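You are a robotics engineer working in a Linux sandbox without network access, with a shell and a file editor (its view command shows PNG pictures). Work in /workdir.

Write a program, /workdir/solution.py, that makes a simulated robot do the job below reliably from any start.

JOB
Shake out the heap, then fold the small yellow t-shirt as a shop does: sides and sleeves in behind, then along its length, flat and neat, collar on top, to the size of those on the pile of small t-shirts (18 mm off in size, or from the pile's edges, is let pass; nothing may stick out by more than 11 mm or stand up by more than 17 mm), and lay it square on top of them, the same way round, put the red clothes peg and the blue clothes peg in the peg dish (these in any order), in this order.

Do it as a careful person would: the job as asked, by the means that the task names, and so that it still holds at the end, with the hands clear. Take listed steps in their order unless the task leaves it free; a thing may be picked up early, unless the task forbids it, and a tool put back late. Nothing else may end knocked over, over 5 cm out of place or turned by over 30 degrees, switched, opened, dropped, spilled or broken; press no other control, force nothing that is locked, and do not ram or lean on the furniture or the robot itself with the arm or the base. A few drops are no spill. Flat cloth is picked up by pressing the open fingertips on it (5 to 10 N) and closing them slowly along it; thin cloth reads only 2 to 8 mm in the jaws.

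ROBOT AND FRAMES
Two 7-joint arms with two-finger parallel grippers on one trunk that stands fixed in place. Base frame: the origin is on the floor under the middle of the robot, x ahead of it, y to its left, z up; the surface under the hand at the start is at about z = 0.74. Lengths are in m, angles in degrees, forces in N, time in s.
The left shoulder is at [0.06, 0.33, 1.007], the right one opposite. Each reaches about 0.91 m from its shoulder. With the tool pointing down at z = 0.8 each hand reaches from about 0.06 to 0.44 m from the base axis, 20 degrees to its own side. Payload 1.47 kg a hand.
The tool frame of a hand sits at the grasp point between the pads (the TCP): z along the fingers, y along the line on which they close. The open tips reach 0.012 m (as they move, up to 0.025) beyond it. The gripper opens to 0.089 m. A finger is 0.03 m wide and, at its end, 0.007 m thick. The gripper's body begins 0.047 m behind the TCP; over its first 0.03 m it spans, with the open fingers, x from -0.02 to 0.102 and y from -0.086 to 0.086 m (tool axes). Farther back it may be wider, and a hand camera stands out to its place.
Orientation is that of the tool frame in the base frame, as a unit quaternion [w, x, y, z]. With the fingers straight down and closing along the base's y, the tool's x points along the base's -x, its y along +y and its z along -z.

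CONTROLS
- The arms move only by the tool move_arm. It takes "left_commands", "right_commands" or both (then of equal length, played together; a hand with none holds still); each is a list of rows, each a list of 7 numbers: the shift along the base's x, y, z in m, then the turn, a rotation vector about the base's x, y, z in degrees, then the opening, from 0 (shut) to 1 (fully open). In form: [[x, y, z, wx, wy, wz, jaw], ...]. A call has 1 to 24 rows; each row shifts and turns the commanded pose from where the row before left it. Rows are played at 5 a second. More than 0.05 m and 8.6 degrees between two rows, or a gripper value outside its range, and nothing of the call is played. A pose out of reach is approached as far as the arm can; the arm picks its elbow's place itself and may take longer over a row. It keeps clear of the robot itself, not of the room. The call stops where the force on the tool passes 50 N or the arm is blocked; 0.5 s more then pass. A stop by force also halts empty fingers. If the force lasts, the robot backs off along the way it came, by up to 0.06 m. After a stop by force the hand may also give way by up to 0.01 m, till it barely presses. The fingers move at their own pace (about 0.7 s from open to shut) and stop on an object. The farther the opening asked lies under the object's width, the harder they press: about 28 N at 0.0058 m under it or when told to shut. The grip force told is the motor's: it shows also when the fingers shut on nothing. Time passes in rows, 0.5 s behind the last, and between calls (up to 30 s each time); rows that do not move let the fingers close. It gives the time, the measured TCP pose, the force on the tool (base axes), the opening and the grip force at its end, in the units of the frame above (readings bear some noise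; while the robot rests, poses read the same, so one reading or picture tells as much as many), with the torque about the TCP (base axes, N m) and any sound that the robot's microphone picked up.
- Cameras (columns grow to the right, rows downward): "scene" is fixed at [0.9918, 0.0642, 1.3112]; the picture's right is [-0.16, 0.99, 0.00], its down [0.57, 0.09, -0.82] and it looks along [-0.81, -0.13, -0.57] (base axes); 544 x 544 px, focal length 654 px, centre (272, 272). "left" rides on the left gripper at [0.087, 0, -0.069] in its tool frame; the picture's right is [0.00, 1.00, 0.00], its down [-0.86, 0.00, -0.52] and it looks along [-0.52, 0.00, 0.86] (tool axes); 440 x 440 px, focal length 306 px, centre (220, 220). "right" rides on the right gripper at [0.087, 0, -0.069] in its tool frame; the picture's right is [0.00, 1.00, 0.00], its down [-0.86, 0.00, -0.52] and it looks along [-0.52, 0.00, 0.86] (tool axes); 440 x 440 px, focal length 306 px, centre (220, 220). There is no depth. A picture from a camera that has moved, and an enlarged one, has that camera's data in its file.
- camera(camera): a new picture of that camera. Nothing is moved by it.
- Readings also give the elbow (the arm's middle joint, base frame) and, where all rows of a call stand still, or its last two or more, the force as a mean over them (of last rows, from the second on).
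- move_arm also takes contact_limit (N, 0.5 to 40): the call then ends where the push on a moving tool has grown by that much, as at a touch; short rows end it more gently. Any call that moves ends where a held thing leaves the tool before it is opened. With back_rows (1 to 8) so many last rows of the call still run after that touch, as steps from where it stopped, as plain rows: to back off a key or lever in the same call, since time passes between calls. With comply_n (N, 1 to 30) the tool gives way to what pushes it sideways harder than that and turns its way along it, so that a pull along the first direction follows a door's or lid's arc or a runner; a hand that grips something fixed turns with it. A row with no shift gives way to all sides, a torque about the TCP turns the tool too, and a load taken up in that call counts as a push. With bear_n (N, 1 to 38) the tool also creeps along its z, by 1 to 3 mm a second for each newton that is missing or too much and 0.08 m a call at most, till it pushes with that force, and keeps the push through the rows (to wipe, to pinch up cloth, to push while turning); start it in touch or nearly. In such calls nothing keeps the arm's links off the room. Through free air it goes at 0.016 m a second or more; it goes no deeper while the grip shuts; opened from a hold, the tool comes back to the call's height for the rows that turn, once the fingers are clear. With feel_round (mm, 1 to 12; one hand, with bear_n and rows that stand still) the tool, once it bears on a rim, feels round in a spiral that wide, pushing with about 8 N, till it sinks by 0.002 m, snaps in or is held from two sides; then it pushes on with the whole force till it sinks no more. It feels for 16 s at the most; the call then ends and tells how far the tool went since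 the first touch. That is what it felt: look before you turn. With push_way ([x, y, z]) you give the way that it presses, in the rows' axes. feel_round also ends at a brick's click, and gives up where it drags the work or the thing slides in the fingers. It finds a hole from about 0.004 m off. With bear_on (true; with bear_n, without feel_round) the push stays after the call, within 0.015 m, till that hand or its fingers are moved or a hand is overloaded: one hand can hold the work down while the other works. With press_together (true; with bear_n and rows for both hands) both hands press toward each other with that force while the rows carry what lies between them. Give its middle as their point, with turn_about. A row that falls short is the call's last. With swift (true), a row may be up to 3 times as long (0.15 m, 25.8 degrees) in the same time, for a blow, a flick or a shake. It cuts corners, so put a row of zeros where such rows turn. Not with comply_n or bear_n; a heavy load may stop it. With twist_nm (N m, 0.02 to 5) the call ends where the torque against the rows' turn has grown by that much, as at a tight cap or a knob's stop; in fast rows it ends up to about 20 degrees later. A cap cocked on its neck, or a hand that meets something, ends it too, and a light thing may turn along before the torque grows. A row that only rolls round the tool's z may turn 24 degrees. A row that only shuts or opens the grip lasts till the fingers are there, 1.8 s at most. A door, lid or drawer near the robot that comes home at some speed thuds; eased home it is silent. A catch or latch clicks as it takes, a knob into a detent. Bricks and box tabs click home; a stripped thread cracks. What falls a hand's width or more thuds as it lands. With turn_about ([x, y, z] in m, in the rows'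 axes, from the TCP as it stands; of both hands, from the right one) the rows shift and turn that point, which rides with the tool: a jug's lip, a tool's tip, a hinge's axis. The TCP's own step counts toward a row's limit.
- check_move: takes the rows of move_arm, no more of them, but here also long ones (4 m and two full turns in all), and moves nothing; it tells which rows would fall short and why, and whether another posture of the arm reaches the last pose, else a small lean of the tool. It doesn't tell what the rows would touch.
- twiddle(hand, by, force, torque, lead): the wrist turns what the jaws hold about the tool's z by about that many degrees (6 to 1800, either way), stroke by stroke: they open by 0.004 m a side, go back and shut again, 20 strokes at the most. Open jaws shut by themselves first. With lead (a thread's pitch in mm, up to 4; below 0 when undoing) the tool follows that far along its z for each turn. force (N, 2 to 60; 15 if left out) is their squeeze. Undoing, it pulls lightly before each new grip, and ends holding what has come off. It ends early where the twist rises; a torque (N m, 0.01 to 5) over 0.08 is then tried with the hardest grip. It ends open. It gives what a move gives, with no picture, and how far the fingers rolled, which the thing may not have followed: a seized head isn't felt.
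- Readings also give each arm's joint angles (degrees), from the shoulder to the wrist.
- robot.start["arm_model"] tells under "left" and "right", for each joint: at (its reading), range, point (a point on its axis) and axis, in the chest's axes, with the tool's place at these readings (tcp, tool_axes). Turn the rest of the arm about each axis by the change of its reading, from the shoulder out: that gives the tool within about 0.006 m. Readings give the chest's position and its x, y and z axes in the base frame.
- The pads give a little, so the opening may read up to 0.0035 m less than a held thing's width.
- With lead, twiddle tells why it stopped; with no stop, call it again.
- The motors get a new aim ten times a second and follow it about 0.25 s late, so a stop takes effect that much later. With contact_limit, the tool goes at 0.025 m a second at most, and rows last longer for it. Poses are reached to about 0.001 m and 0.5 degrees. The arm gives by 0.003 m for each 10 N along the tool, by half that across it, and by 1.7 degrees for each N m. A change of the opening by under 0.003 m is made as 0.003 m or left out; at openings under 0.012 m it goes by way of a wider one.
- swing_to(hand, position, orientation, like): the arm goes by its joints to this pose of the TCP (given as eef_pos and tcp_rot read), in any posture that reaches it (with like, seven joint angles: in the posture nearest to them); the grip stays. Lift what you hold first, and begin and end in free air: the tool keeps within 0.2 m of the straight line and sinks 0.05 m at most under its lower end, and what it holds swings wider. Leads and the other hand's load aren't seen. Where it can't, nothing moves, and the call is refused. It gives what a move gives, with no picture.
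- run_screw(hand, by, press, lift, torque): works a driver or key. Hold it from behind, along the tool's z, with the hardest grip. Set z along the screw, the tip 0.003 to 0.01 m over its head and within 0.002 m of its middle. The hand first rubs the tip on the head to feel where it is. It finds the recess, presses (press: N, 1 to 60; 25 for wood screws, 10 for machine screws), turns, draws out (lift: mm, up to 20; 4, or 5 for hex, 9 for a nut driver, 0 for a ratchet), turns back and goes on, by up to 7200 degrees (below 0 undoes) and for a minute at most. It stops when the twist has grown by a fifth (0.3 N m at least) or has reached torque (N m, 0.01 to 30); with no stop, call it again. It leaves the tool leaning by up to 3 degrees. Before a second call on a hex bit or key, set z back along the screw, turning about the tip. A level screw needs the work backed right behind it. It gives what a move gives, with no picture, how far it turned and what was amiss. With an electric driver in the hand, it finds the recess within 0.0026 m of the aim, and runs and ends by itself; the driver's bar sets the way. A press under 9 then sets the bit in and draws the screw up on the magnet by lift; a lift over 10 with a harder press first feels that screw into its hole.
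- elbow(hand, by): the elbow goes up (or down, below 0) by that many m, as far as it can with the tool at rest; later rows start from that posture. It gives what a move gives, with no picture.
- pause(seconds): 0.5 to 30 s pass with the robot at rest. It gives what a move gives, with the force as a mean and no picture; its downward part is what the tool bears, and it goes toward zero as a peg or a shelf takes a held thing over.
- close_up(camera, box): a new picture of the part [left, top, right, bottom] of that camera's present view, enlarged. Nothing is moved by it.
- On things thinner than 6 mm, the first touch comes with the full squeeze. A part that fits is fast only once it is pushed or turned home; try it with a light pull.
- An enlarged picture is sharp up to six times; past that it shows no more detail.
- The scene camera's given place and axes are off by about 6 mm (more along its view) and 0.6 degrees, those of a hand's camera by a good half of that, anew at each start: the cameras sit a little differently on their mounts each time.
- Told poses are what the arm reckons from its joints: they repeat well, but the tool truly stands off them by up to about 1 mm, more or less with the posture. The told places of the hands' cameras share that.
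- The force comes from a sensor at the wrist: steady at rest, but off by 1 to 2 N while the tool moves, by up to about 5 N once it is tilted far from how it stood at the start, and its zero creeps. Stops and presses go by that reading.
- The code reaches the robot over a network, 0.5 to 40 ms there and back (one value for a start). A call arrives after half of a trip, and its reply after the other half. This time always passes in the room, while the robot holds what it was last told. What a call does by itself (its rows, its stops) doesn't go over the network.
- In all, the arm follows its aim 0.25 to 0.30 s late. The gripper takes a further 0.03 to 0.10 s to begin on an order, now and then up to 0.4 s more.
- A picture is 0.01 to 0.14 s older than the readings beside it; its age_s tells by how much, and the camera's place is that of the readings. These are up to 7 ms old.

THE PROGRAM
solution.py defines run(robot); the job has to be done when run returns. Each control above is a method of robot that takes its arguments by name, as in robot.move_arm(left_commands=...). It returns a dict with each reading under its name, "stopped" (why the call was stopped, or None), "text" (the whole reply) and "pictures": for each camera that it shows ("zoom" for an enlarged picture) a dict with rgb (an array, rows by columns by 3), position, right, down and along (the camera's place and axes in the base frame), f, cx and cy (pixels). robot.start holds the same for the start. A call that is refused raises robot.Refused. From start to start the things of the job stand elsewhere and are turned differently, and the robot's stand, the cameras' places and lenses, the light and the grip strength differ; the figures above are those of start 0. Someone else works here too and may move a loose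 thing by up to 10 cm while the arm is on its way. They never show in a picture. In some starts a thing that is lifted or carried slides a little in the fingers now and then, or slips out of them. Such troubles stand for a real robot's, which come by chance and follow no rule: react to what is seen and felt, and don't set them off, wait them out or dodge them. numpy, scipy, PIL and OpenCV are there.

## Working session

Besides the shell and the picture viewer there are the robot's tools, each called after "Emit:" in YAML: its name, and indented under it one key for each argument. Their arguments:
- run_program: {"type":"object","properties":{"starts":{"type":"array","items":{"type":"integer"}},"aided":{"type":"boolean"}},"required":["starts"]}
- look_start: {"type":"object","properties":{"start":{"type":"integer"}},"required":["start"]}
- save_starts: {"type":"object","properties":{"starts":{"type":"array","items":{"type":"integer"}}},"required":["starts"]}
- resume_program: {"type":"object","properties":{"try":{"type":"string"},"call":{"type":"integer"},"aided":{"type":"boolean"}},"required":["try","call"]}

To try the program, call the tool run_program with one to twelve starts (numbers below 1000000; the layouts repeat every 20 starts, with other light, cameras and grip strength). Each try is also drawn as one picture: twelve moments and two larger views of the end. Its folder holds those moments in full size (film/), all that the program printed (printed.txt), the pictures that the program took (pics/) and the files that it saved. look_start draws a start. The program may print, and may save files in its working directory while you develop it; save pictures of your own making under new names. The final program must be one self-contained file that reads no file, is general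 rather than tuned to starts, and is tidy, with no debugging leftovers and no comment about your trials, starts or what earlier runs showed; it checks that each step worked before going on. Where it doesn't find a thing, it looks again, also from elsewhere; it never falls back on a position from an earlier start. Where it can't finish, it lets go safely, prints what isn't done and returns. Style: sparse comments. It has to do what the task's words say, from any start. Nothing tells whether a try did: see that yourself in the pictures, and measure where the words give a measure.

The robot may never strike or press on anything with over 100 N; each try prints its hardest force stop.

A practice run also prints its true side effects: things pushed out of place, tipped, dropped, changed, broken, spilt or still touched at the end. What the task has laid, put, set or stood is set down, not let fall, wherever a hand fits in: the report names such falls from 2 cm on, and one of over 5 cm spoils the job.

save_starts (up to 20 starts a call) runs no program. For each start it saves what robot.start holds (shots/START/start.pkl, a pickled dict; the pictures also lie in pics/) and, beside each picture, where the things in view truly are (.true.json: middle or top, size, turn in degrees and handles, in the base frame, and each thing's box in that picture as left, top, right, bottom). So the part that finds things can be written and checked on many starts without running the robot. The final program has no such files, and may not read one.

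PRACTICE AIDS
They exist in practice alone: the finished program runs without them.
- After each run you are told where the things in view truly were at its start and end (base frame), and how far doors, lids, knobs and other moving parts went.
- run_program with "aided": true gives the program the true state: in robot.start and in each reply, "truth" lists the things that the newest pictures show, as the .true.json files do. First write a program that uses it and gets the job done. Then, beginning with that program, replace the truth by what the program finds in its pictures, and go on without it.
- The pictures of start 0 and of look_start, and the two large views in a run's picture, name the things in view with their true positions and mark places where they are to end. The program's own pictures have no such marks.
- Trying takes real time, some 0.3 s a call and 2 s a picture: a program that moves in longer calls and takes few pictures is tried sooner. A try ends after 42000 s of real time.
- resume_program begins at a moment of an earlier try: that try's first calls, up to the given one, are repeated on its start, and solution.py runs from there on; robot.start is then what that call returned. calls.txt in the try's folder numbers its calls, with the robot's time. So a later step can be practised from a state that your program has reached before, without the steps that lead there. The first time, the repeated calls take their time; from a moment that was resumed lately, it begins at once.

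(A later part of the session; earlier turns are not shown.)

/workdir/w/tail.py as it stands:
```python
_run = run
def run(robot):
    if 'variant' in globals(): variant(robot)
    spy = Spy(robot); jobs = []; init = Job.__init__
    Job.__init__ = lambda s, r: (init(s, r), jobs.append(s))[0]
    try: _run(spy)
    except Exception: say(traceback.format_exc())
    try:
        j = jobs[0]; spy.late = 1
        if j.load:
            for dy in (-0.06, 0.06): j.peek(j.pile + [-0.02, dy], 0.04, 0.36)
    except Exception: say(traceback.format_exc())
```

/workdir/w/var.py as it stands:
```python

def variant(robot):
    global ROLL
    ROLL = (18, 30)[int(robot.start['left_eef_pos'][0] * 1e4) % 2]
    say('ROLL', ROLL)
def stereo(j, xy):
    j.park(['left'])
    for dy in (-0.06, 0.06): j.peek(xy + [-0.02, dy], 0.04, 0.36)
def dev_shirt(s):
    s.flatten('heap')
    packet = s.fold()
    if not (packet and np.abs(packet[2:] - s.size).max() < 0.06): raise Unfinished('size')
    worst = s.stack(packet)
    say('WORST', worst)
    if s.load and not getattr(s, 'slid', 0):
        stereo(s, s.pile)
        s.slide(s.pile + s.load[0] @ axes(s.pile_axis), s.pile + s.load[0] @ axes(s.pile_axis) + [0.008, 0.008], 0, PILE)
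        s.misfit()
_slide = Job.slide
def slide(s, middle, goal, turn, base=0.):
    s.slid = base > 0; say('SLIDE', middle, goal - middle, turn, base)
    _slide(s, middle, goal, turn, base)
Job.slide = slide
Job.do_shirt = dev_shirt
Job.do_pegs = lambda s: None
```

```bash
cd /workdir; wc -l w/head.py w/consts.py w/vis.py w/arms.py w/job.py w/dbg.py w/var.py w/tail.py; cat w/mk.sh; cat w/head.py w/consts.py
```

```text
  127 w/head.py
   23 w/consts.py
  232 w/vis.py
  186 w/arms.py
  667 w/job.py
   35 w/dbg.py
   25 w/var.py
   12 w/tail.py
 1307 total
cd /workdir/w; cat head.py consts.py dbg.py vis.py arms.py job.py ${1:-tail.py} > ../solution.py
from itertools import product

import cv2
import numpy as np
from numpy.linalg import norm
from scipy.spatial.transform import Rotation as Rot
from scipy.stats import theilslopes

TABLE = 0.74
HANDS = ('left', 'right')
SHOULDER = {'left': np.array([0.06, 0.33, 1.007]), 'right': np.array([0.06, -0.33, 1.007])}
POSTURE = {'left': [30, 10, 0, 80, 0, 100, 0], 'right': [10, 10, 0, 80, 0, 100, 0]}
FULL = 0.089
NIB = 0.024
UP = np.array([0., 0., 1.])


def unit(v):
    return np.asarray(v, float) / (norm(v) + 1e-12)


def way(degrees):
    return np.array([np.cos(np.radians(degrees)), np.sin(np.radians(degrees))])


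def angle(v):
    return np.degrees(np.arctan2(v[1], v[0]))


def wrap(a, period=360):
    return (a + period / 2) % period - period / 2


def leftof(v):
    return np.array([-v[1], v[0]])


def at(xy, height):
    return np.array([xy[0], xy[1], TABLE + height])


def tilt(toward, lean):
    e = way(toward)
    return Rot.from_rotvec(np.radians(lean) * np.array([e[1], -e[0], 0]))


def facing(heading, lean=0.):
    """Fingers down, camera toward heading, fingertips leaning that way."""
    return tilt(heading, lean) * Rot.from_euler('z', heading, degrees=True) * Rot.from_euler('x', 180, degrees=True)


def azimuth(hand, p):
    return angle(np.asarray(p)[:2] - SHOULDER[hand][:2])


def stretch(hand, nib, rot):
    """Distance from shoulder to wrist that a fingertip pose asks for."""
    z = rot.apply(UP)
    flange = np.asarray(nib) - (0.247 + NIB) * z - SHOULDER[hand]
    return norm(flange - 0.076 * unit(flange - (flange @ z) * z))


def reaching(hand, nib, rot, limit=0.618):
    """The orientation rot, leant away from the shoulder or toward it as far as the reach needs."""
    leans = range(0, 88, 3) if stretch(hand, nib, rot) > 0.215 else range(0, -34, -3)
    tries = [tilt(azimuth(hand, nib), lean) * rot for lean in leans]
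    return min(tries, key=lambda r: beyond(0.215 - stretch(hand, nib, r), stretch(hand, nib, r) - limit))


def stance(hand, xy, heading, least=0):
    """The heading and lean nearest to those asked for that reach a place on the table."""
    own = azimuth(hand, xy)
    for share in np.linspace(0, 1, 11):
        h = heading + (own - heading) * share
        for lean in range(least, max(least, int(16 + 32 * share)) + 1, 2):
            if stretch(hand, at(xy, 0.03), facing(h, lean)) < 0.625:
                return h, lean
    return own, 48


def natural(hand, xy, heading):
    """The heading or its opposite, whichever is easier on the wrist."""
    return azimuth(hand, xy) + wrap(heading - azimuth(hand, xy), 180)


def span(hand, xy):
    return norm(np.asarray(xy)[:2] - SHOULDER[hand][:2])


def heading_of(rot):
    return angle(rot.apply([0, 1, 0])) + 90


def abreast(u, roll=0.):
    """Orientations for two hands side by side that close along u, their tips leaning that way by roll."""
    return {hand: tilt(angle(u), roll) * facing(angle(u) - 90, lean) for hand, lean in zip(HANDS, (22, -4))}


def axes(u):
    return np.array([u, leftof(u)])


def pusher(xy, normal, lean, roll):
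    """The pose in which the fingers touch the pile's edge at xy: tips first if lean is above 0, and shut if rolled."""
    cos, sin = way(abs(lean))
    height = 0.003 + 0.015 * sin + 0.0001 * abs(roll)
    back = 0.015 * cos if lean > 0 else (0.015 + (0.035 - height) * sin) / cos
    rot = facing(normal + 180 * (lean <= 0), abs(lean)) * Rot.from_euler('x', roll, degrees=True)
    return at(xy - back * way(normal), height) + (0 if roll else 0.012) * rot.apply(UP), rot, 0. if roll else 1.


def corners(middle, u, length, width):
    return np.array([middle + a * length / 2 * u + b * width / 2 * leftof(u) for a, b in ((1, 1), (1, -1), (-1, -1), (-1, 1))])


def around(xy, r):
    return [xy] + [xy + r * way(a) for a in (0, 90, -90, 180)]


def cheapest(cost, *ranges):
    return min(product(*ranges), key=lambda choice: cost(*choice))


def beyond(*excesses):
    return sum(max(0, e) for e in excesses)




PILE = 0.041
PRESS = 5
PEG_LEAN = 15
STEPS = 9
HOLD = 0.07
DEPTH = 0.03
ROLL = 22
LINE = way(-42)
WAIST = np.linspace(0.05, 0.22, 12)
SIDE = np.linspace(0.03, 0.4, 20)
OUTLINE = (0, 0.175), (0.14, 0.175), (0.27, 0.205), (0.36, 0.22), (0.43, 0.18)
ARC = (0, 0.03, 0), (0.23, 0.012, 0.3), (0.6, 0.012, 0.35), (0.9, 0.016, 0.15), (1, 0.016, 0)
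HEM_ARC = (0, 0.035), (0.23, 0.165), (0.6, 0.19), (0.82, 0.125), (0.92, 0.075), (1, 0.024)
RETREAT = (0.001, 0.0015), (0.003, 0.0035), (0.011, 0.0065), (0.031, 0.027), (0.031, 0.07)
ASKEW = {'left': 0.1, 'right': 0.15}
THICK = 0.0052
SLACK = {'left': {1: 0.004, -1: 0.02}, 'right': {1: 0.03, -1: 0.04}}
HULL = np.array([(x, side * y, z) for x, y, z in ((0.016, 0.028, 0), (-0.016, 0.028, 0), (0, 0.048, -0.04), (0.02, 0.072, -0.071),
                                                  (-0.02, 0.072, -0.071), (0.102, 0.025, -0.075), (-0.035, 0, -0.1)) for side in (1, -1)])
DODGES = sorted(product(np.arange(0, 0.15, 0.007), (0, 25, -25, 55, -55), (0, 26)), key=lambda d: d[0] + 0.0003 * (abs(d[1]) + d[2]))
BACKWARD = sorted(product((0, -7, -14), (0, 15, -15, 28, -28)), key=lambda t: abs(t[1]) - 2 * t[0])
```

```bash
cd /workdir; cat w/arms.py
```

```text
class Unfinished(Exception):
    pass


class Arms:
    """Moves the hands; places are those of the shut fingertips."""

    def __init__(self, robot):
        self.robot = robot
        self.now = robot.start
        self.jaw = {h: 1. for h in HANDS}
        self.grip = {}
        self.room = None

    def rot(self, hand):
        return Rot.from_quat(np.roll(self.now[hand + '_tcp_rot'], -1))

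    def nib(self, hand):
        return np.array(self.now[hand + '_eef_pos']) + NIB * self.rot(hand).apply(UP)

    def force(self, hand):
        return np.array(self.now[hand + '_force'])

    def holding(self, hands):
        return [h for h in hands if self.now[h + '_width'] > 0.0009]

    def there(self, hand, nib, slack=0.012):
        return norm(self.nib(hand) - nib) < slack

    def play(self, rows, **options):
        for i in range(0, len(next(iter(rows.values()))), 24):
            part = {h + '_commands': np.array(r[i:i + 24], float).tolist() for h, r in rows.items()}
            self.now = self.robot.move_arm(**part, **options)
            for h in rows:
                self.jaw[h] = part[h + '_commands'][-1][6]
            if self.now['stopped']:
                return False
        return True

    def move(self, paths, step=0.048, **options):
        """paths: for each hand a list of (nib, orientation, opening); what is left out stays."""
        last = {h: (self.nib(h), self.rot(h), self.jaw[h]) for h in paths}
        rows = {h: [] for h in paths}
        turn = 8.4 * min(2.5, max(1, step / 0.048))
        for stops in zip(*paths.values()):
            legs, n = {}, 1
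            for h, stop in zip(paths, stops):
                p0, r0, j0 = last[h]
                p1, r1, j1 = last[h] = [*stop, *last[h][len(stop):]]
                spin = (r1 * r0.inv()).as_rotvec(degrees=True)
                shift = p1 - p0 - NIB * (r1.apply(UP) - r0.apply(UP))
                n = max(n, int(np.ceil(max(norm(shift) / step, norm(spin) / turn) - 1e-6)))
                legs[h] = shift, spin, j0, j1
            for h, (shift, spin, j0, j1) in legs.items():
                rows[h] += [[*shift / n, *spin / n, j] for j in np.linspace(j0, j1, n + 1)[1:]]
        return self.play(rows, swift=step > 0.049, **options)

    def swing(self, hand, nib, rot):
        self.now = self.robot.swing_to(hand=hand, position=(nib - NIB * rot.apply(UP)).tolist(),
                                       orientation=np.roll(rot.as_quat(), 1).tolist(), like=POSTURE[hand])

    def askew(self, hand):
        """How far the elbow has strayed sideways from above the line between shoulder and wrist."""
        wrist = self.nib(hand) - 0.27 * self.rot(hand).apply(UP)
        return abs((self.now[hand + '_elbow'] - SHOULDER[hand])[:2] @ leftof(way(azimuth(hand, wrist))))

    def travel(self, poses):
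        """Takes empty hands to (nib, orientation, opening), clear of what lies on the table."""
        def path(hand):
            start, (nib, rot, jaw) = self.nib(hand), poses[hand]
            turn = (rot * self.rot(hand).inv()).as_rotvec()
            vias = [(np.maximum(start + share * (nib - start), [-1, -2, TABLE + 0.135]), Rot.from_rotvec(share * turn) * self.rot(hand))
                    for share in (0.2, 0.85)]
            return vias + [(nib, rot, jaw)]
        for hands in (list(poses), *([h] for h in poses)):
            hands = [h for h in hands if not self.there(h, poses[h][0], 0.02) or self.jaw[h] != poses[h][2]
                     or (poses[h][1] * self.rot(h).inv()).magnitude() > 0.08]
            if hands:
                self.move({h: path(h) for h in hands}, 0.11)
        for hand in poses:
            if self.askew(hand) > ASKEW[hand] or self.now[hand + '_elbow'][1] > SHOULDER['left'][1] + 0.04:
                self.raise_elbow(hand)
        return all(self.there(h, poses[h][0], 0.02) for h in poses)

    def raise_elbow(self, hand):
        try:
            self.now = self.robot.elbow(hand=hand, by=0.2)
        except self.robot.Refused:
            pass

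    def untwist(self, hand):
        """Swings an arm whose shoulder or wrist has turned over back to its usual posture."""
        joints = self.now[hand + '_joint angles']
        if abs(joints[2]) > 85 or abs(joints[4]) > 120:
            pose = self.nib(hand), self.rot(hand), self.jaw[hand]
            high = np.maximum(pose[0], [-1, -2, TABLE + 0.2])
            if not self.there(hand, high):
                self.move({hand: [(high,)]}, 0.11)
            try:
                self.swing(hand, high, pose[1])
            except self.robot.Refused as trouble:
                say('     > swing refused', trouble)
            self.travel({hand: pose})

    def above(self, hand, nib):
        rot = reaching(hand, nib, self.grip[hand])
        return next(nib + z * UP for z in np.arange(0, 0.2, 0.01) if self.room.hand_gap(nib + z * UP, rot) > 0.002 or z > 0.11)

    def carry(self, paths, step=0.048):
        """Takes held cloth through places, above what stands there; tells whether every hand still holds it."""
        paths = {h: [self.above(h, p) for p in path] for h, path in paths.items()}
        for _ in range(3):
            self.move({h: [(p, reaching(h, p, self.grip[h])) for p in path] for h, path in paths.items()}, step)
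            if len(self.holding(paths)) < len(paths):
                return False
            if all(self.there(h, path[-1], 0.02) for h, path in paths.items()) \
                    or any(word in (self.now['stopped'] or '') for word in ('force', 'blocked')):
                break
            passed = min(np.argmin(norm(np.array(path) - self.nib(h), axis=1)) for h, path in paths.items())
            paths = {h: path[min(passed + 1, len(path) - 1):] for h, path in paths.items()}
        return True

    def pinch(self, targets, width=0.04, lift=0.03):
        """Picks up flat cloth; targets: for each hand a place and an orientation."""
        if not all(targets.values()):
            return False
        poses = {}
        short = NIB + 0.030 - np.sqrt(0.055 ** 2 - (width / 2 - 0.0089) ** 2)
        for h, (nib, rot) in targets.items():
            self.grip[h] = rot
            rise = np.abs(rot.inv().apply(UP)[:2]) @ (0.012, width / 2)
            poses[h] = nib + (0.002 + rise) * UP + short * rot.apply(UP), rot
        if not self.travel({h: (p + 0.07 * UP, r, width / FULL) for h, (p, r) in poses.items()}):
            return False
        self.move({h: [(p + z * UP, r) for z in (0.04, 0.018, 0.004, 0)] for h, (p, r) in poses.items()})
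        if not all(self.there(h, p, 0.014) for h, (p, r) in poses.items()):
            self.release(targets)
            return False
        rows = {}
        for h in targets:
            trim = np.clip((self.force(h)[2] - 5) * 0.0003, -0.0015, 0.006)
            rock = 0.0012 * way(heading_of(self.grip[h]))
            rows[h] = [[*rock * (-1) ** k, trim * (k == 0), 0, 0, 0, width / FULL * max(0, 1 - (k + 1) / 4)]
                       for k in range(8)] + [[0, 0, lift / 3, 0, 0, 0, 0], [0, 0, lift * 2 / 3, 0, 0, 0, 0]]
        self.play(rows)
        if len(self.holding(targets)) < len(targets):
            self.move({h: [(np.r_[self.nib(h)[:2], p[2] + 0.008],)] for h, (p, r) in poses.items()})
            self.release(targets)
            return False
        return True

    def scoop(self, edges, u):
        """Slides a finger of each hand under an edge of folded cloth, along u; tells whether all layers are held."""
        rots = abreast(u, ROLL)
        self.grip.update(abreast(u))

        def stop(hand, deep, width, z):
            rise = np.abs(rots[hand].inv().apply(UP)[:2]) @ (0.013, width / 2 + 0.007)
            return at(edges[hand] + deep * u, rise + z), rots[hand], width / FULL

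        if not self.travel({h: stop(h, 0.012, 0.05, 0.07) for h in edges}):
            return False
        self.untwist('right')
        free = {h: self.force(h)[2] for h in edges}
        self.move({h: [stop(h, 0.012, 0.05, z) for z in (0.04, 0.018, 0.004, -0.001)] for h in edges})
        if all(self.there(h, stop(h, 0.012, 0.05, 0)[0], 0.008) for h in edges):
            low = {h: np.clip((self.force(h)[2] - free[h] - 3) * 0.0003, -0.002, 0.002) - 0.001 for h in edges}
            self.move({h: [stop(h, *stage, low[h]) for stage in np.linspace((0.012, 0.05), (DEPTH, 0.01), 7)]
                       + [(*stop(h, DEPTH, 0.01, low[h])[:2], 0.)] * 3 for h in edges})
            if all(self.now[h + '_width'] > THICK for h in edges):
                return True
        self.release(edges, -u)
        return False

    def release(self, hands, away=np.zeros(2)):
        def path(hand):
            nibs = [self.nib(hand) + [*far * away, up] for far, up in RETREAT]
            return [(nib, reaching(hand, nib, self.rot(hand), 0.624), 0.3) for nib in nibs]
        self.move({h: path(h) for h in hands})

    def shake(self, hands, size):
        self.play({h: [[0, 0, -size, 0, 0, 0, 0], [0] * 7, [0, 0, size, 0, 0, 0, 0], [0] * 7] * 2 for h in hands},
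                  swift=True)
        return len(self.holding(hands)) == len(hands)
```

```bash
cd /workdir; cat w/job.py | head -420
```

```text
class Job:
    def __init__(self, robot):
        self.robot, self.arms = robot, Arms(robot)
        self.steps = self.gaze = 0
        self.rest = {'left': (np.array([0.6, 0.27, 1.06]), facing(0), 1.),
                     'right': (np.array([0.45, -0.28, 1.24]), facing(0, 33), 1.)}
        self.things = {height: np.zeros(GN, 'u1') for height in (0.012, 0.03, 0.1)}
        self.pile_home = self.load = None

    # Looking

    def look(self, height=0.005):
        return View(self.robot.camera(camera='right')['pictures']['right'], height)

    def peek(self, xy, height, distance):
        """A view from straight above a place."""
        rot = facing(self.gaze, 31.3)
        nib = at(xy - 0.05 * distance * way(self.gaze), height + distance) - rot.apply([0.087, 0, -0.069 - NIB])
        self.arms.travel({'right': (nib, reaching('right', nib, rot), 1.)})
        self.arms.untwist('right')
        return self.look(height)

    def find(self, name, pick, places, height, distance=0.4):
        """Looks from place to place until a thing lies in the middle of the view."""
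        for xy in places:
            for _ in range(3):
                self.view = self.peek(np.asarray(xy, float), height, distance)
                thing = pick(self.view)
                if thing is None:
                    break
                if norm(thing.centre - xy) < 0.12 * distance:
                    return thing
                xy = thing.centre
        raise Unfinished(f'{name} was not found')

    def park(self, hands=HANDS):
        self.arms.travel({h: self.rest[h] for h in hands})
        for hand in hands:
            joints = self.arms.now[hand + '_joint angles']
            if not self.arms.there(hand, self.rest[hand][0], 0.03) or np.abs(np.subtract(joints, POSTURE[hand])).max() > 80:
                self.arms.swing(hand, *self.rest[hand][:2])

    def let_go(self):
        """Sets down what the hands hold and draws them back."""
        arms = self.arms
        for hand in HANDS:
            if arms.jaw[hand] < 0.2 and arms.holding([hand]):
                arms.move({hand: [(at(arms.nib(hand), 0.01),)]}, 0.02, contact_limit=5)
            arms.release([hand])
        arms.travel(self.rest)

    def home(self):
        """Takes both hands back and looks at the shirt."""
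        self.park()
        self.view = self.look()
        self.note(self.view)
        self.shirt = self.view.shirt() or self.find('the yellow t-shirt', View.shirt, around(self.base + [0.2, 0], 0.2), 0.005, 0.55)
        self.arms.room = self.chart()

    def note(self, view):
        """Adds the dish and the pegs to the things that are kept clear of."""
        for colour, height, least, most in (('teal', 0.03, 0.002, 0.02), ('blue', 0.012, 0.0003, 0.003), ('red', 0.012, 0.0003, 0.003)):
            for thing in view.things(colour, least, most):
                if thing.centre[0] > self.edge and thing.centre[1] > self.pile[1] + 0.2:
                    self.things[height] |= thing.mask

    def chart(self, *places):
        """The room that is left by the things, by the pile and by further places for the pile."""
        piles = [filled(corners(*pose, *self.size)) for pose in ((self.pile, self.pile_axis), *places)]
        return Room({**self.things, PILE: np.max(piles, 0)})

    def find_pile(self, places):
        if self.load:
            middle, u, *_ = self.packet(places[0], angle(self.pile_axis) + self.load[1], PILE)
            self.pile_axis = way(angle(u) - self.load[1])
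            self.pile = middle - self.load[0] @ axes(self.pile_axis)
        else:
            top = self.find('the pile', lambda v: next(iter(v.things('green', 0.01)), None), places, PILE - 0.004)
            self.pile, self.pile_axis, *size = top.frame(0)
            if not self.pile_home:
                self.size = np.add(size, (0.025, 0.016))
        self.arms.room = self.chart()
        say('pile', self.pile, angle(self.pile_axis), self.size)

    def packet(self, near, guess, base=0.):
        """Middle, axis (from fold to collar), length and width of the folded shirt."""
        self.shirt = self.find('the folded t-shirt', View.shirt, around(near, 0.2), base + 0.012)
        middle, u, _, width = self.shirt.frame(guess)
        along = (self.shirt.edge - middle)[np.abs((self.shirt.edge - middle) @ leftof(u)) < 0.075] @ u
        back, front = np.median(along[along < 0]), np.percentile(along[along > 0], 95)
        say('packet', middle + (front + back) / 2 * u, angle(u), front - back, width)
        return middle + (front + back) / 2 * u, u, front - back, width

    def survey(self):
        for hand in HANDS:
            self.arms.swing(hand, *self.rest[hand][:2])
        heap = self.find('the yellow t-shirt', View.shirt, around(np.array([0.5, -0.27]), 0.22), 0.005, 0.56)
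        views = [self.view] + [self.peek(np.array([x, heap.centre[1] + y]), 0.005, 0.52) for x, y in ((0.61, 0.15), (0.69, 0.24))]
        self.edge = views[0].table_edge(heap.centre)
        self.find_pile([b.centre for b in views[0].things('green', 0.004)[:1]] + around(heap.centre - [0, 0.35], 0.2))
        for mask in tall_things(views[1:]):
            self.things[0.1] |= mask
        for view in views[:2]:
            self.note(view)
        self.arms.room = self.chart()
        self.base, self.bearing = self.site()
        self.rest['left'][0][:] = 0.56, self.base[1] + 0.44, 1.02
        self.rest['right'][0][:2] = self.base + [0.05, -0.03]
        say('survey', heap.centre, self.edge, self.base, angle(self.bearing))
        self.home()

    # Choosing places

    def site(self):
        """Where the shirt is to lie flat: the middle of its hem, and its axis."""
        def pose(y, turn):
            return np.array([max(0.385, self.edge + 0.018 + 0.175 * abs(way(turn)[1])), y]), way(turn)

        def cost(y, turn):
            origin, u = pose(y, turn)
            spot = lambda along, out, height=0.: at(origin + along * u + out * leftof(u), height)
            crowded = beyond(*(0.035 - self.arms.room.gap(spot(along, side * out)) for along, out in OUTLINE for side in (1, -1)),
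                             0.01 - self.arms.room.gap([spot(along, 0.27, 0.07) for along in (0.33, 0.39)]))
            strained = beyond(span('left', spot(0, -0.16)) - 0.82, spot(0, 0.175)[1] + 0.06,
                              norm(spot(0.43, 0.16, 0.41) - SHOULDER['left']) - 0.895)
            return crowded + strained + 0.1 * abs(y + 0.24) + 0.0005 * abs(turn)
        return pose(*cheapest(cost, np.arange(-0.36, -0.15, 0.01), range(-15, 16, 3)))

    def stand(self, hand, xy, heading, least=0):
        """The pinch nearest to that asked for at which the hand fits between the other things."""
        frame = axes(self.pile_axis)
        inner = self.pile + np.clip(frame @ (xy - self.pile), 0.04 - self.size / 2, self.size / 2 - 0.04) @ frame
        if norm(inner - xy) < 0.07 and norm(self.shirt.points - inner, axis=1).min() < RES:
            return at(inner, PILE), facing(*stance(hand, inner, heading, least))
        for shift, turn, lean in DODGES:
            nib = at(np.maximum(xy + shift * unit(self.shirt.centre - xy), [self.edge + 0.02, -2]), 0)
            rot = facing(*stance(hand, nib, heading + turn, max(least, lean)))
            if self.arms.room.hand_gap(nib, rot) > 0.007:
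                say('  stand', hand, xy, shift, turn, lean)
                return nib, rot

    def strain(self, middle, u):
        """By how much a pile at that place is out of reach of two hands that lay the shirt on it."""
        left = middle + HOLD * leftof(u)
        return beyond(span('left', left + 0.11 * u) - 0.84, span('left', left - 0.14 * u) - 0.865,
                      0.28 - span('right', middle - HOLD * leftof(u) - 0.14 * u))

    def berth(self):
        """Places and axes for the pile and, beside it, for the folded shirt, where both hands reach them."""
        def pile_cost(x, y, turn):
            shift, spin = [x, y] - self.pile, turn - angle(self.pile_axis)
            return norm(shift) + 0.6 * abs(shift @ way(turn - spin / 2)) + 0.002 * abs(spin) + 0.02 * beyond(abs(spin) - 170 * norm(shift)) \
                + 20 * self.strain(np.array([x, y]), way(turn)) + 2 * beyond(y + 0.46)

        def shirt_cost(x, y, turn):
            middle, u = np.array([x, y]), way(turn)
            hands = {h: at(middle - 0.11 * u + side * HOLD * leftof(u), 0.015) for h, side in zip(HANDS, (1, -1))}
            outline = corners(middle, u, *self.size)
            outline = np.vstack([outline + share * (np.roll(outline, 1, 0) - outline) for share in (0, 0.25, 0.5, 0.75)])
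            return 0.05 * norm(middle - self.shirt.centre) + 0.0003 * abs(turn - pile_turn) + beyond(
                0.03 - room.gap(np.c_[outline, np.full(16, TABLE)]), span('left', middle + 0.066 * way(32)) - 0.775,
                0.43 - span('right', hands['right']), *(0.012 - room.hand_gap(hands[h], rot) for h, rot in abreast(u, ROLL).items()))
        *pile, pile_turn = cheapest(pile_cost, self.edge + np.arange(0.115, 0.35, 0.015), np.arange(-0.6, -0.35, 0.01), range(0, 31, 5))
        room = self.chart((np.array(pile), way(pile_turn)))
        *shirt, shirt_turn = cheapest(shirt_cost, np.arange(max(0.52, self.edge + 0.16), 0.7, 0.015), np.arange(-0.28, -0.1, 0.01), (0, 10, 20, 30))
        say('berth', np.array(pile), pile_turn, np.array(shirt), shirt_turn, shirt_cost(*shirt, shirt_turn))
        return (np.array(pile), pile_turn), (np.array(shirt), shirt_turn + 180)

    # Shaking out

    def trail(self, hand):
        """Lays the hanging shirt down in a line that ends near the robot, to the left."""
        end, length = self.base + [0.04, 0.17], 0.55 if hand == 'right' else 0.25
        self.arms.grip[hand] = facing(-20)
        if self.arms.carry({hand: [at(end + length * LINE, 0.6)]}, 0.08):
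            self.arms.carry({hand: [at(end + (length - 0.05) * LINE, 0.54), at(end + 0.03 * LINE, 0.05), at(end, 0.012)]}, 0.06)
        self.arms.release([hand])

    def shake_out(self, corner, bite):
        arms = self.arms
        xy, out = self.shirt.inside(corner, bite)
        hand = 'right' if stretch('right', at(xy, 0.03), facing(azimuth('right', xy), 44)) < 0.625 else 'left'
        if not arms.pinch({hand: self.stand(hand, xy, natural(hand, xy, angle(out)))}, 0.045):
            return None
        held = arms.carry({hand: [at(arms.nib(hand), 0.2)]}, 0.1)
        arms.grip[hand] = facing(0)
        if held and arms.carry({hand: [at(self.base + [0.18, -0.06 if hand == 'right' else 0.08], 0.62)]}, 0.1) \
                and arms.shake([hand], 0.09):
            self.trail(hand)
            return 'line'
        arms.release([hand])
        return 'heap'

    def landing(self, middle, across, gap):
        """The place nearest to middle at which both hands come down clear of other things."""
        def cost(*shift):
            total = norm(shift)
            for hand, side in zip(HANDS, (-1, 1)):
                nib = at(middle + shift + side * across * gap / 2, 0.012)
                total += 8 * beyond(0.015 - self.arms.room.hand_gap(nib, reaching(hand, nib, self.arms.grip[hand])), span(hand, nib) - 0.84)
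            return total
        return middle if cost(0, 0) == 0 else middle + cheapest(cost, (-0.03, 0, 0.03), np.arange(-0.08, 0.05, 0.02))

    def spread(self, tips, bite, middle, across, drag, hang, travel):
        """Holds the shirt taut by two corners, shakes it and lays it down, the hands ending at middle."""
        arms = self.arms
        spots = [self.shirt.inside(tip, bite)[0] for tip in tips]
        grips = {h: self.stand(h, xy, natural(h, xy, angle(spots[1] - spots[0]))) for h, xy in zip(HANDS, spots)}
        if not all(grip and span(h, grip[0]) < 0.86 for h, grip in grips.items()):
            return 'heap'
        line = grips['right'][0] - grips['left'][0]
        if norm(line) < 0.22:
            return 'heap'
        if not arms.pinch(grips):
            return None
        for h in HANDS:
            arms.grip[h] = facing(np.clip(wrap(heading_of(arms.grip[h]) + angle(across) - angle(line)), -130, 110))
        gap = min(norm(line) - 0.03, 0.41)

        def both(stops, step=0.048):
            return arms.carry({h: [at(xy + side * across * gap / 2, z) for xy, z in stops]
                               for h, side in zip(HANDS, (-1, 1))}, step)

        room = next((t for t in np.arange(travel, 0.2, -0.01)
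                     if norm(at(middle - t * drag - across * gap / 2, hang) - SHOULDER['left']) < 0.895), 0.2)
        fling = drag[0] < 0 and room < travel - 0.015
        high = [(middle - (room - (0.2 if fling else 0.13 * (drag[0] < 0))) * drag, hang + 0.07)]
        held, pull = both(high, 0.08), 0
        for _ in range(7):
            pull = (arms.force('left') - arms.force('right'))[:2] @ across / 2
            if not held or pull > 0.9:
                break
            gap += 0.016
            held = both(high)
        gap -= max(0, pull - 1) * 0.004
        end = self.landing(middle, across, gap) if drag[0] > 0 else middle
        begin = end - room * drag
        say('gap', gap, pull, 'travel', room, fling, end - middle)
        down = [(end - 0.04 * drag, 0.04), (end, 0.012)]
        held = held and arms.shake(HANDS, 0.06)
        if held and fling:
            # Where the arms are too short, the shirt is swung forward and set down at the end of its swing.
            swing = [(0.137, 0.07), (0.078, 0.07), (0.02, 0.07), (0.012, 0.04), (0.025, -0.015)]
            held = both([(begin + back * drag, hang + z) for back, z in swing] + down, 0.07)
        elif held:
            held = both([(begin, hang + 0.02)]) and both([(begin + 0.01 * drag, hang)] + down, 0.055)
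        if held:
            arms.release(HANDS)
            return 'spread'
        keeper = arms.holding(HANDS)[:1]
        self.park([h for h in HANDS if h not in keeper])
        for hand in keeper:
            self.trail(hand)
        return 'line' if keeper else 'heap'

    def align(self, side, stations, expected):
        """Moves the shirt's axis so that one flank lies at the expected distance from it."""
        seen = self.shirt.flank(self.origin, self.axis, side, stations)
        if (seen < 0).sum() < len(seen) / 2:
            slope, shift = theilslopes(side * (seen - expected)[seen > 0], stations[seen > 0], method='joint')[:2]
            self.origin = self.origin + shift * leftof(self.axis)
            self.axis = unit(self.axis + slope * leftof(self.axis))

    def extent(self):
        """Moves the origin to the hem and tells how far the collar lies from it."""
        along, across = (self.shirt.edge - self.origin) @ self.axis, (self.shirt.edge - self.origin) @ leftof(self.axis)
        near = along[(np.abs(across) < 0.08) & (along < along.mean())]
        hem = np.median(near) if len(near) else along.min()
        self.origin = self.origin + hem * self.axis
        return along.max() - hem

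    def lies_flat(self, hem):
        """Sets the shirt's axis from its hem and tells whether it lies open and flat."""
        shirt = self.shirt
        self.origin, self.axis = np.mean(hem, 0), leftof(unit(hem[1] - hem[0]))
        for _ in range(2):
            sides = [shirt.flank(self.origin, self.axis, side, WAIST) for side in (1, -1)]
            self.half = np.median(np.mean(sides, 0))
            self.align(1, WAIST, np.mean(sides, 0))
        length = self.extent()
        points = shirt.points - self.origin
        collar = points[points @ self.axis > length - 0.03].mean(0)
        askew = collar @ leftof(self.axis)
        sleeves = min(shirt.flank(self.origin, self.axis, side, np.linspace(0.3, 0.38, 5)).max() for side in (1, -1))
        self.axis = unit(self.axis + 0.6 * askew / length * leftof(self.axis))
        say('flat', self.origin, angle(self.axis), 'area', shirt.area, 'len', length, 'half', self.half, 'askew', askew, 'sleeves', sleeves)
        return shirt.area > 0.153 and length > 0.44 and abs(askew) < 0.03 and sleeves > self.half + 0.008

    def flatten(self, state):
        """Works the shirt open until it lies flat, back up, with the hem toward the robot."""
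        misses = lays = lines = 0
        while True:
            shirt, bite = self.shirt, 0.011 + 0.008 * misses
            hem = None if state in ('heap', 'line') else shirt.hem()
            flat = hem and self.lies_flat(hem)
            face_up = hem and (self.view.motif() & (cv2.erode(shirt.mask, disc(0.06)) > 0)).sum() > 80 and (flat or lays)
            say('STATE', state, 'hem', hem, 'flat', flat, 'face_up', face_up, 'area', shirt.area)
            if flat and not face_up and norm(self.origin - self.base) < 0.05 and self.axis @ self.bearing > 0.97:
                return
            self.steps += 1
            if self.steps > STEPS:
                raise Unfinished('the t-shirt would not lie flat')
            slant = way(-76)
            by_sleeves = np.array([max(0.67, self.edge + 0.38), self.base[1] - 0.01]), slant, leftof(slant), 0.31, 0.33
            if face_up:
                done = self.shake_out(shirt.tip(way(-70)), bite)
            elif hem and lays < 3:
                u = self.bearing
                done = self.spread(hem, bite + 0.006, self.base + 0.012 * u, -leftof(u), -u, 0.41, 0.43)
                done = 'laid' if done == 'spread' else done
            elif state == 'line':
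                done = self.spread([shirt.tip(-LINE), shirt.tip(LINE)], bite, *by_sleeves)
            elif state == 'spread' and np.ptp(shirt.edge @ leftof(slant)) > 0.21:
                done = self.spread([shirt.tip(-slant), shirt.tip(way(-128))], bite, *by_sleeves)
                done = 'again' if done == 'spread' else done
            elif state == 'heap':
                done = self.shake_out(shirt.flap() if shirt.area < 0.045 else shirt.tip(way(100)), bite + 0.012)
            else:
                done = self.shake_out(shirt.tip(way(-76 if lines % 3 == 2 else 104)), bite)
                lines += done is not None
            misses = (misses + 1) % 4 if done is None else 0
            lays = lays + 1 if done == 'laid' else lays if done is None else 0
            state = done or state
            self.home()

    # Folding

    def crease(self, along):
        """How far from the shirt's axis a side is folded; the hem half is narrower, to hide behind the front."""
        return self.size[1] / 2 - 0.006 + 0.008 * along / 0.42

    def excess(self, side):
        out = self.shirt.flank(self.origin, self.axis, side, SIDE) - self.crease(SIDE)
        return out[SIDE < 0.13].max(), out[SIDE > 0.27].max()

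    def lay_over(self, paths, step, away):
        arms = self.arms
        if not arms.carry(paths, step):
            for hand in arms.holding(paths):
                arms.carry({hand: paths[hand][-2:]}, step)
        arms.release(paths, away)

    def fold_side(self, side):
        """Folds one side in: the left hand takes the hem's corner and the right hand the sleeve."""
        for attempt in range(4):
            hem_out, sleeve_out = self.excess(side)
            say('side', side, self.origin, angle(self.axis), 'excess', hem_out, sleeve_out)
            if max(hem_out, sleeve_out) < 0.03 or attempt == 3:
                return max(hem_out, sleeve_out) < 0.03
            origin, u, v = self.origin, self.axis, side * leftof(self.axis)
            rim = self.shirt.edge
            along = (rim - origin) @ u
            grips = {}
            if hem_out >= 0.03:
                xy = rim[np.argmax(np.where(along < 0.08, rim @ (v - 0.7 * u), -9))] - 0.011 * v + 0.015 * u
                grips['left'] = self.stand('left', xy, angle(u) - (12 if side > 0 else 50), 44)
            if sleeve_out >= 0.03:
                xy = rim[np.argmax(np.where(along > 0.27, rim @ (v + 0.25 * u), -9))] - 0.014 * v - 0.008 * u
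                grips['right'] = self.stand('right', xy, angle(u) + 12 * (side > 0))
            # The first fold also draws the shirt over, so that the left hand gets to its other side.
            need = np.clip(1.1 * (span('left', origin - 0.16 * v) - 0.8), 0, 0.045) * (side > 0 and len(grips) == 2)
            if self.arms.pinch(grips, lift=0.015):
                paths = {}
                for hand, (nib, rot) in grips.items():
                    along, out = (nib[:2] - origin) @ u, (nib[:2] - origin) @ v
                    pull = next((p for p in np.linspace(need, 0, 6) if self.arms.room.hand_gap(nib + [*p * v, 0.03], rot) > 0.004), 0)
                    start, end = out + pull - 0.004, pull + 2 * self.crease(along) - out + SLACK[hand][side]
                    say('  fold', hand, along, out, pull, end)
                    paths[hand] = [at(origin + along * u + (start + (end - start) * share) * v,
                                      z + rise * (start - end) + (nib[2] - TABLE) * (share < 0.3)) for share, z, rise in ARC]
                self.lay_over(paths, 0.035, -v)
            self.home()
            self.align(-side, *((WAIST, self.half) if side > 0 else (SIDE, self.crease(SIDE))))
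            self.extent()

    def end_of(self, middle, u):
        """For each hand a place on an end of the folded shirt; u leads from that end into the cloth."""
        places = {}
        for hand, side in zip(HANDS, (1, -1)):
            back = np.median(self.shirt.flank(middle, leftof(u), 1, side * np.linspace(HOLD - 0.012, HOLD + 0.012, 5)))
            if back < 0.05:
                return None
            places[hand] = middle + side * HOLD * leftof(u) - back * u
        return places

    def hem_over(self, hem, length):
        """Draws the held hem back until the collar is within reach, and lays it on the collar."""
        arms, u = self.arms, self.axis
        skew = {h: (xy - self.origin) @ u for h, xy in hem.items()}
        back = next((b for b in np.arange(0.02, 0.15, 0.005) if span('left', hem['left'] + (length - 0.036 - b) * u) < 0.835), 0.15)
        collar = length - 0.018 - back

        def paths(stops):
            return {h: [at(xy + ((1 - share) * (0.012 - back) + share * (collar - 0.018 - 2 * skew[h])) * u, z) for share, z in stops]
                    for h, xy in hem.items()}

        if arms.carry(paths(HEM_ARC[:1]), 0.035) and arms.carry(paths(HEM_ARC[1:4]), 0.04):
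            spots = (GRID[opened(self.look().yellow, 0.004) > 0] - hem['right']) @ axes(u).T
            seen = spots[np.abs(spots[:, 1]) < 0.035, 0].max(initial=0) + skew['right']
            say('  back', back, 'collar', collar, 'seen', seen, 'skew', skew)
            collar = seen if abs(seen - collar) < 0.04 else collar
        self.lay_over(paths(HEM_ARC[4:]), 0.03, u)

    def fold_length(self):
        for attempt in range(4):
            sides = [self.shirt.flank(self.origin, self.axis, side, SIDE) for side in (1, -1)]
            self.align(1, SIDE, np.mean(sides, 0))
            length, u = self.extent(), self.axis
            say('strip', self.origin, angle(u), length, np.sum(sides, 0))
            if length < 0.33 or attempt == 3:
                return length < 0.33
            hem = self.end_of(self.origin + 0.1 * u, u)
            if hem and self.arms.pinch({h: (at(hem[h] + 0.012 * u, 0), rot) for h, rot in abreast(u).items()}, lift=0.015):
                self.hem_over(hem, length)
            self.home()

    def fold(self):
        """Folds the flat shirt; gives the result's middle, axis, length and width."""
```

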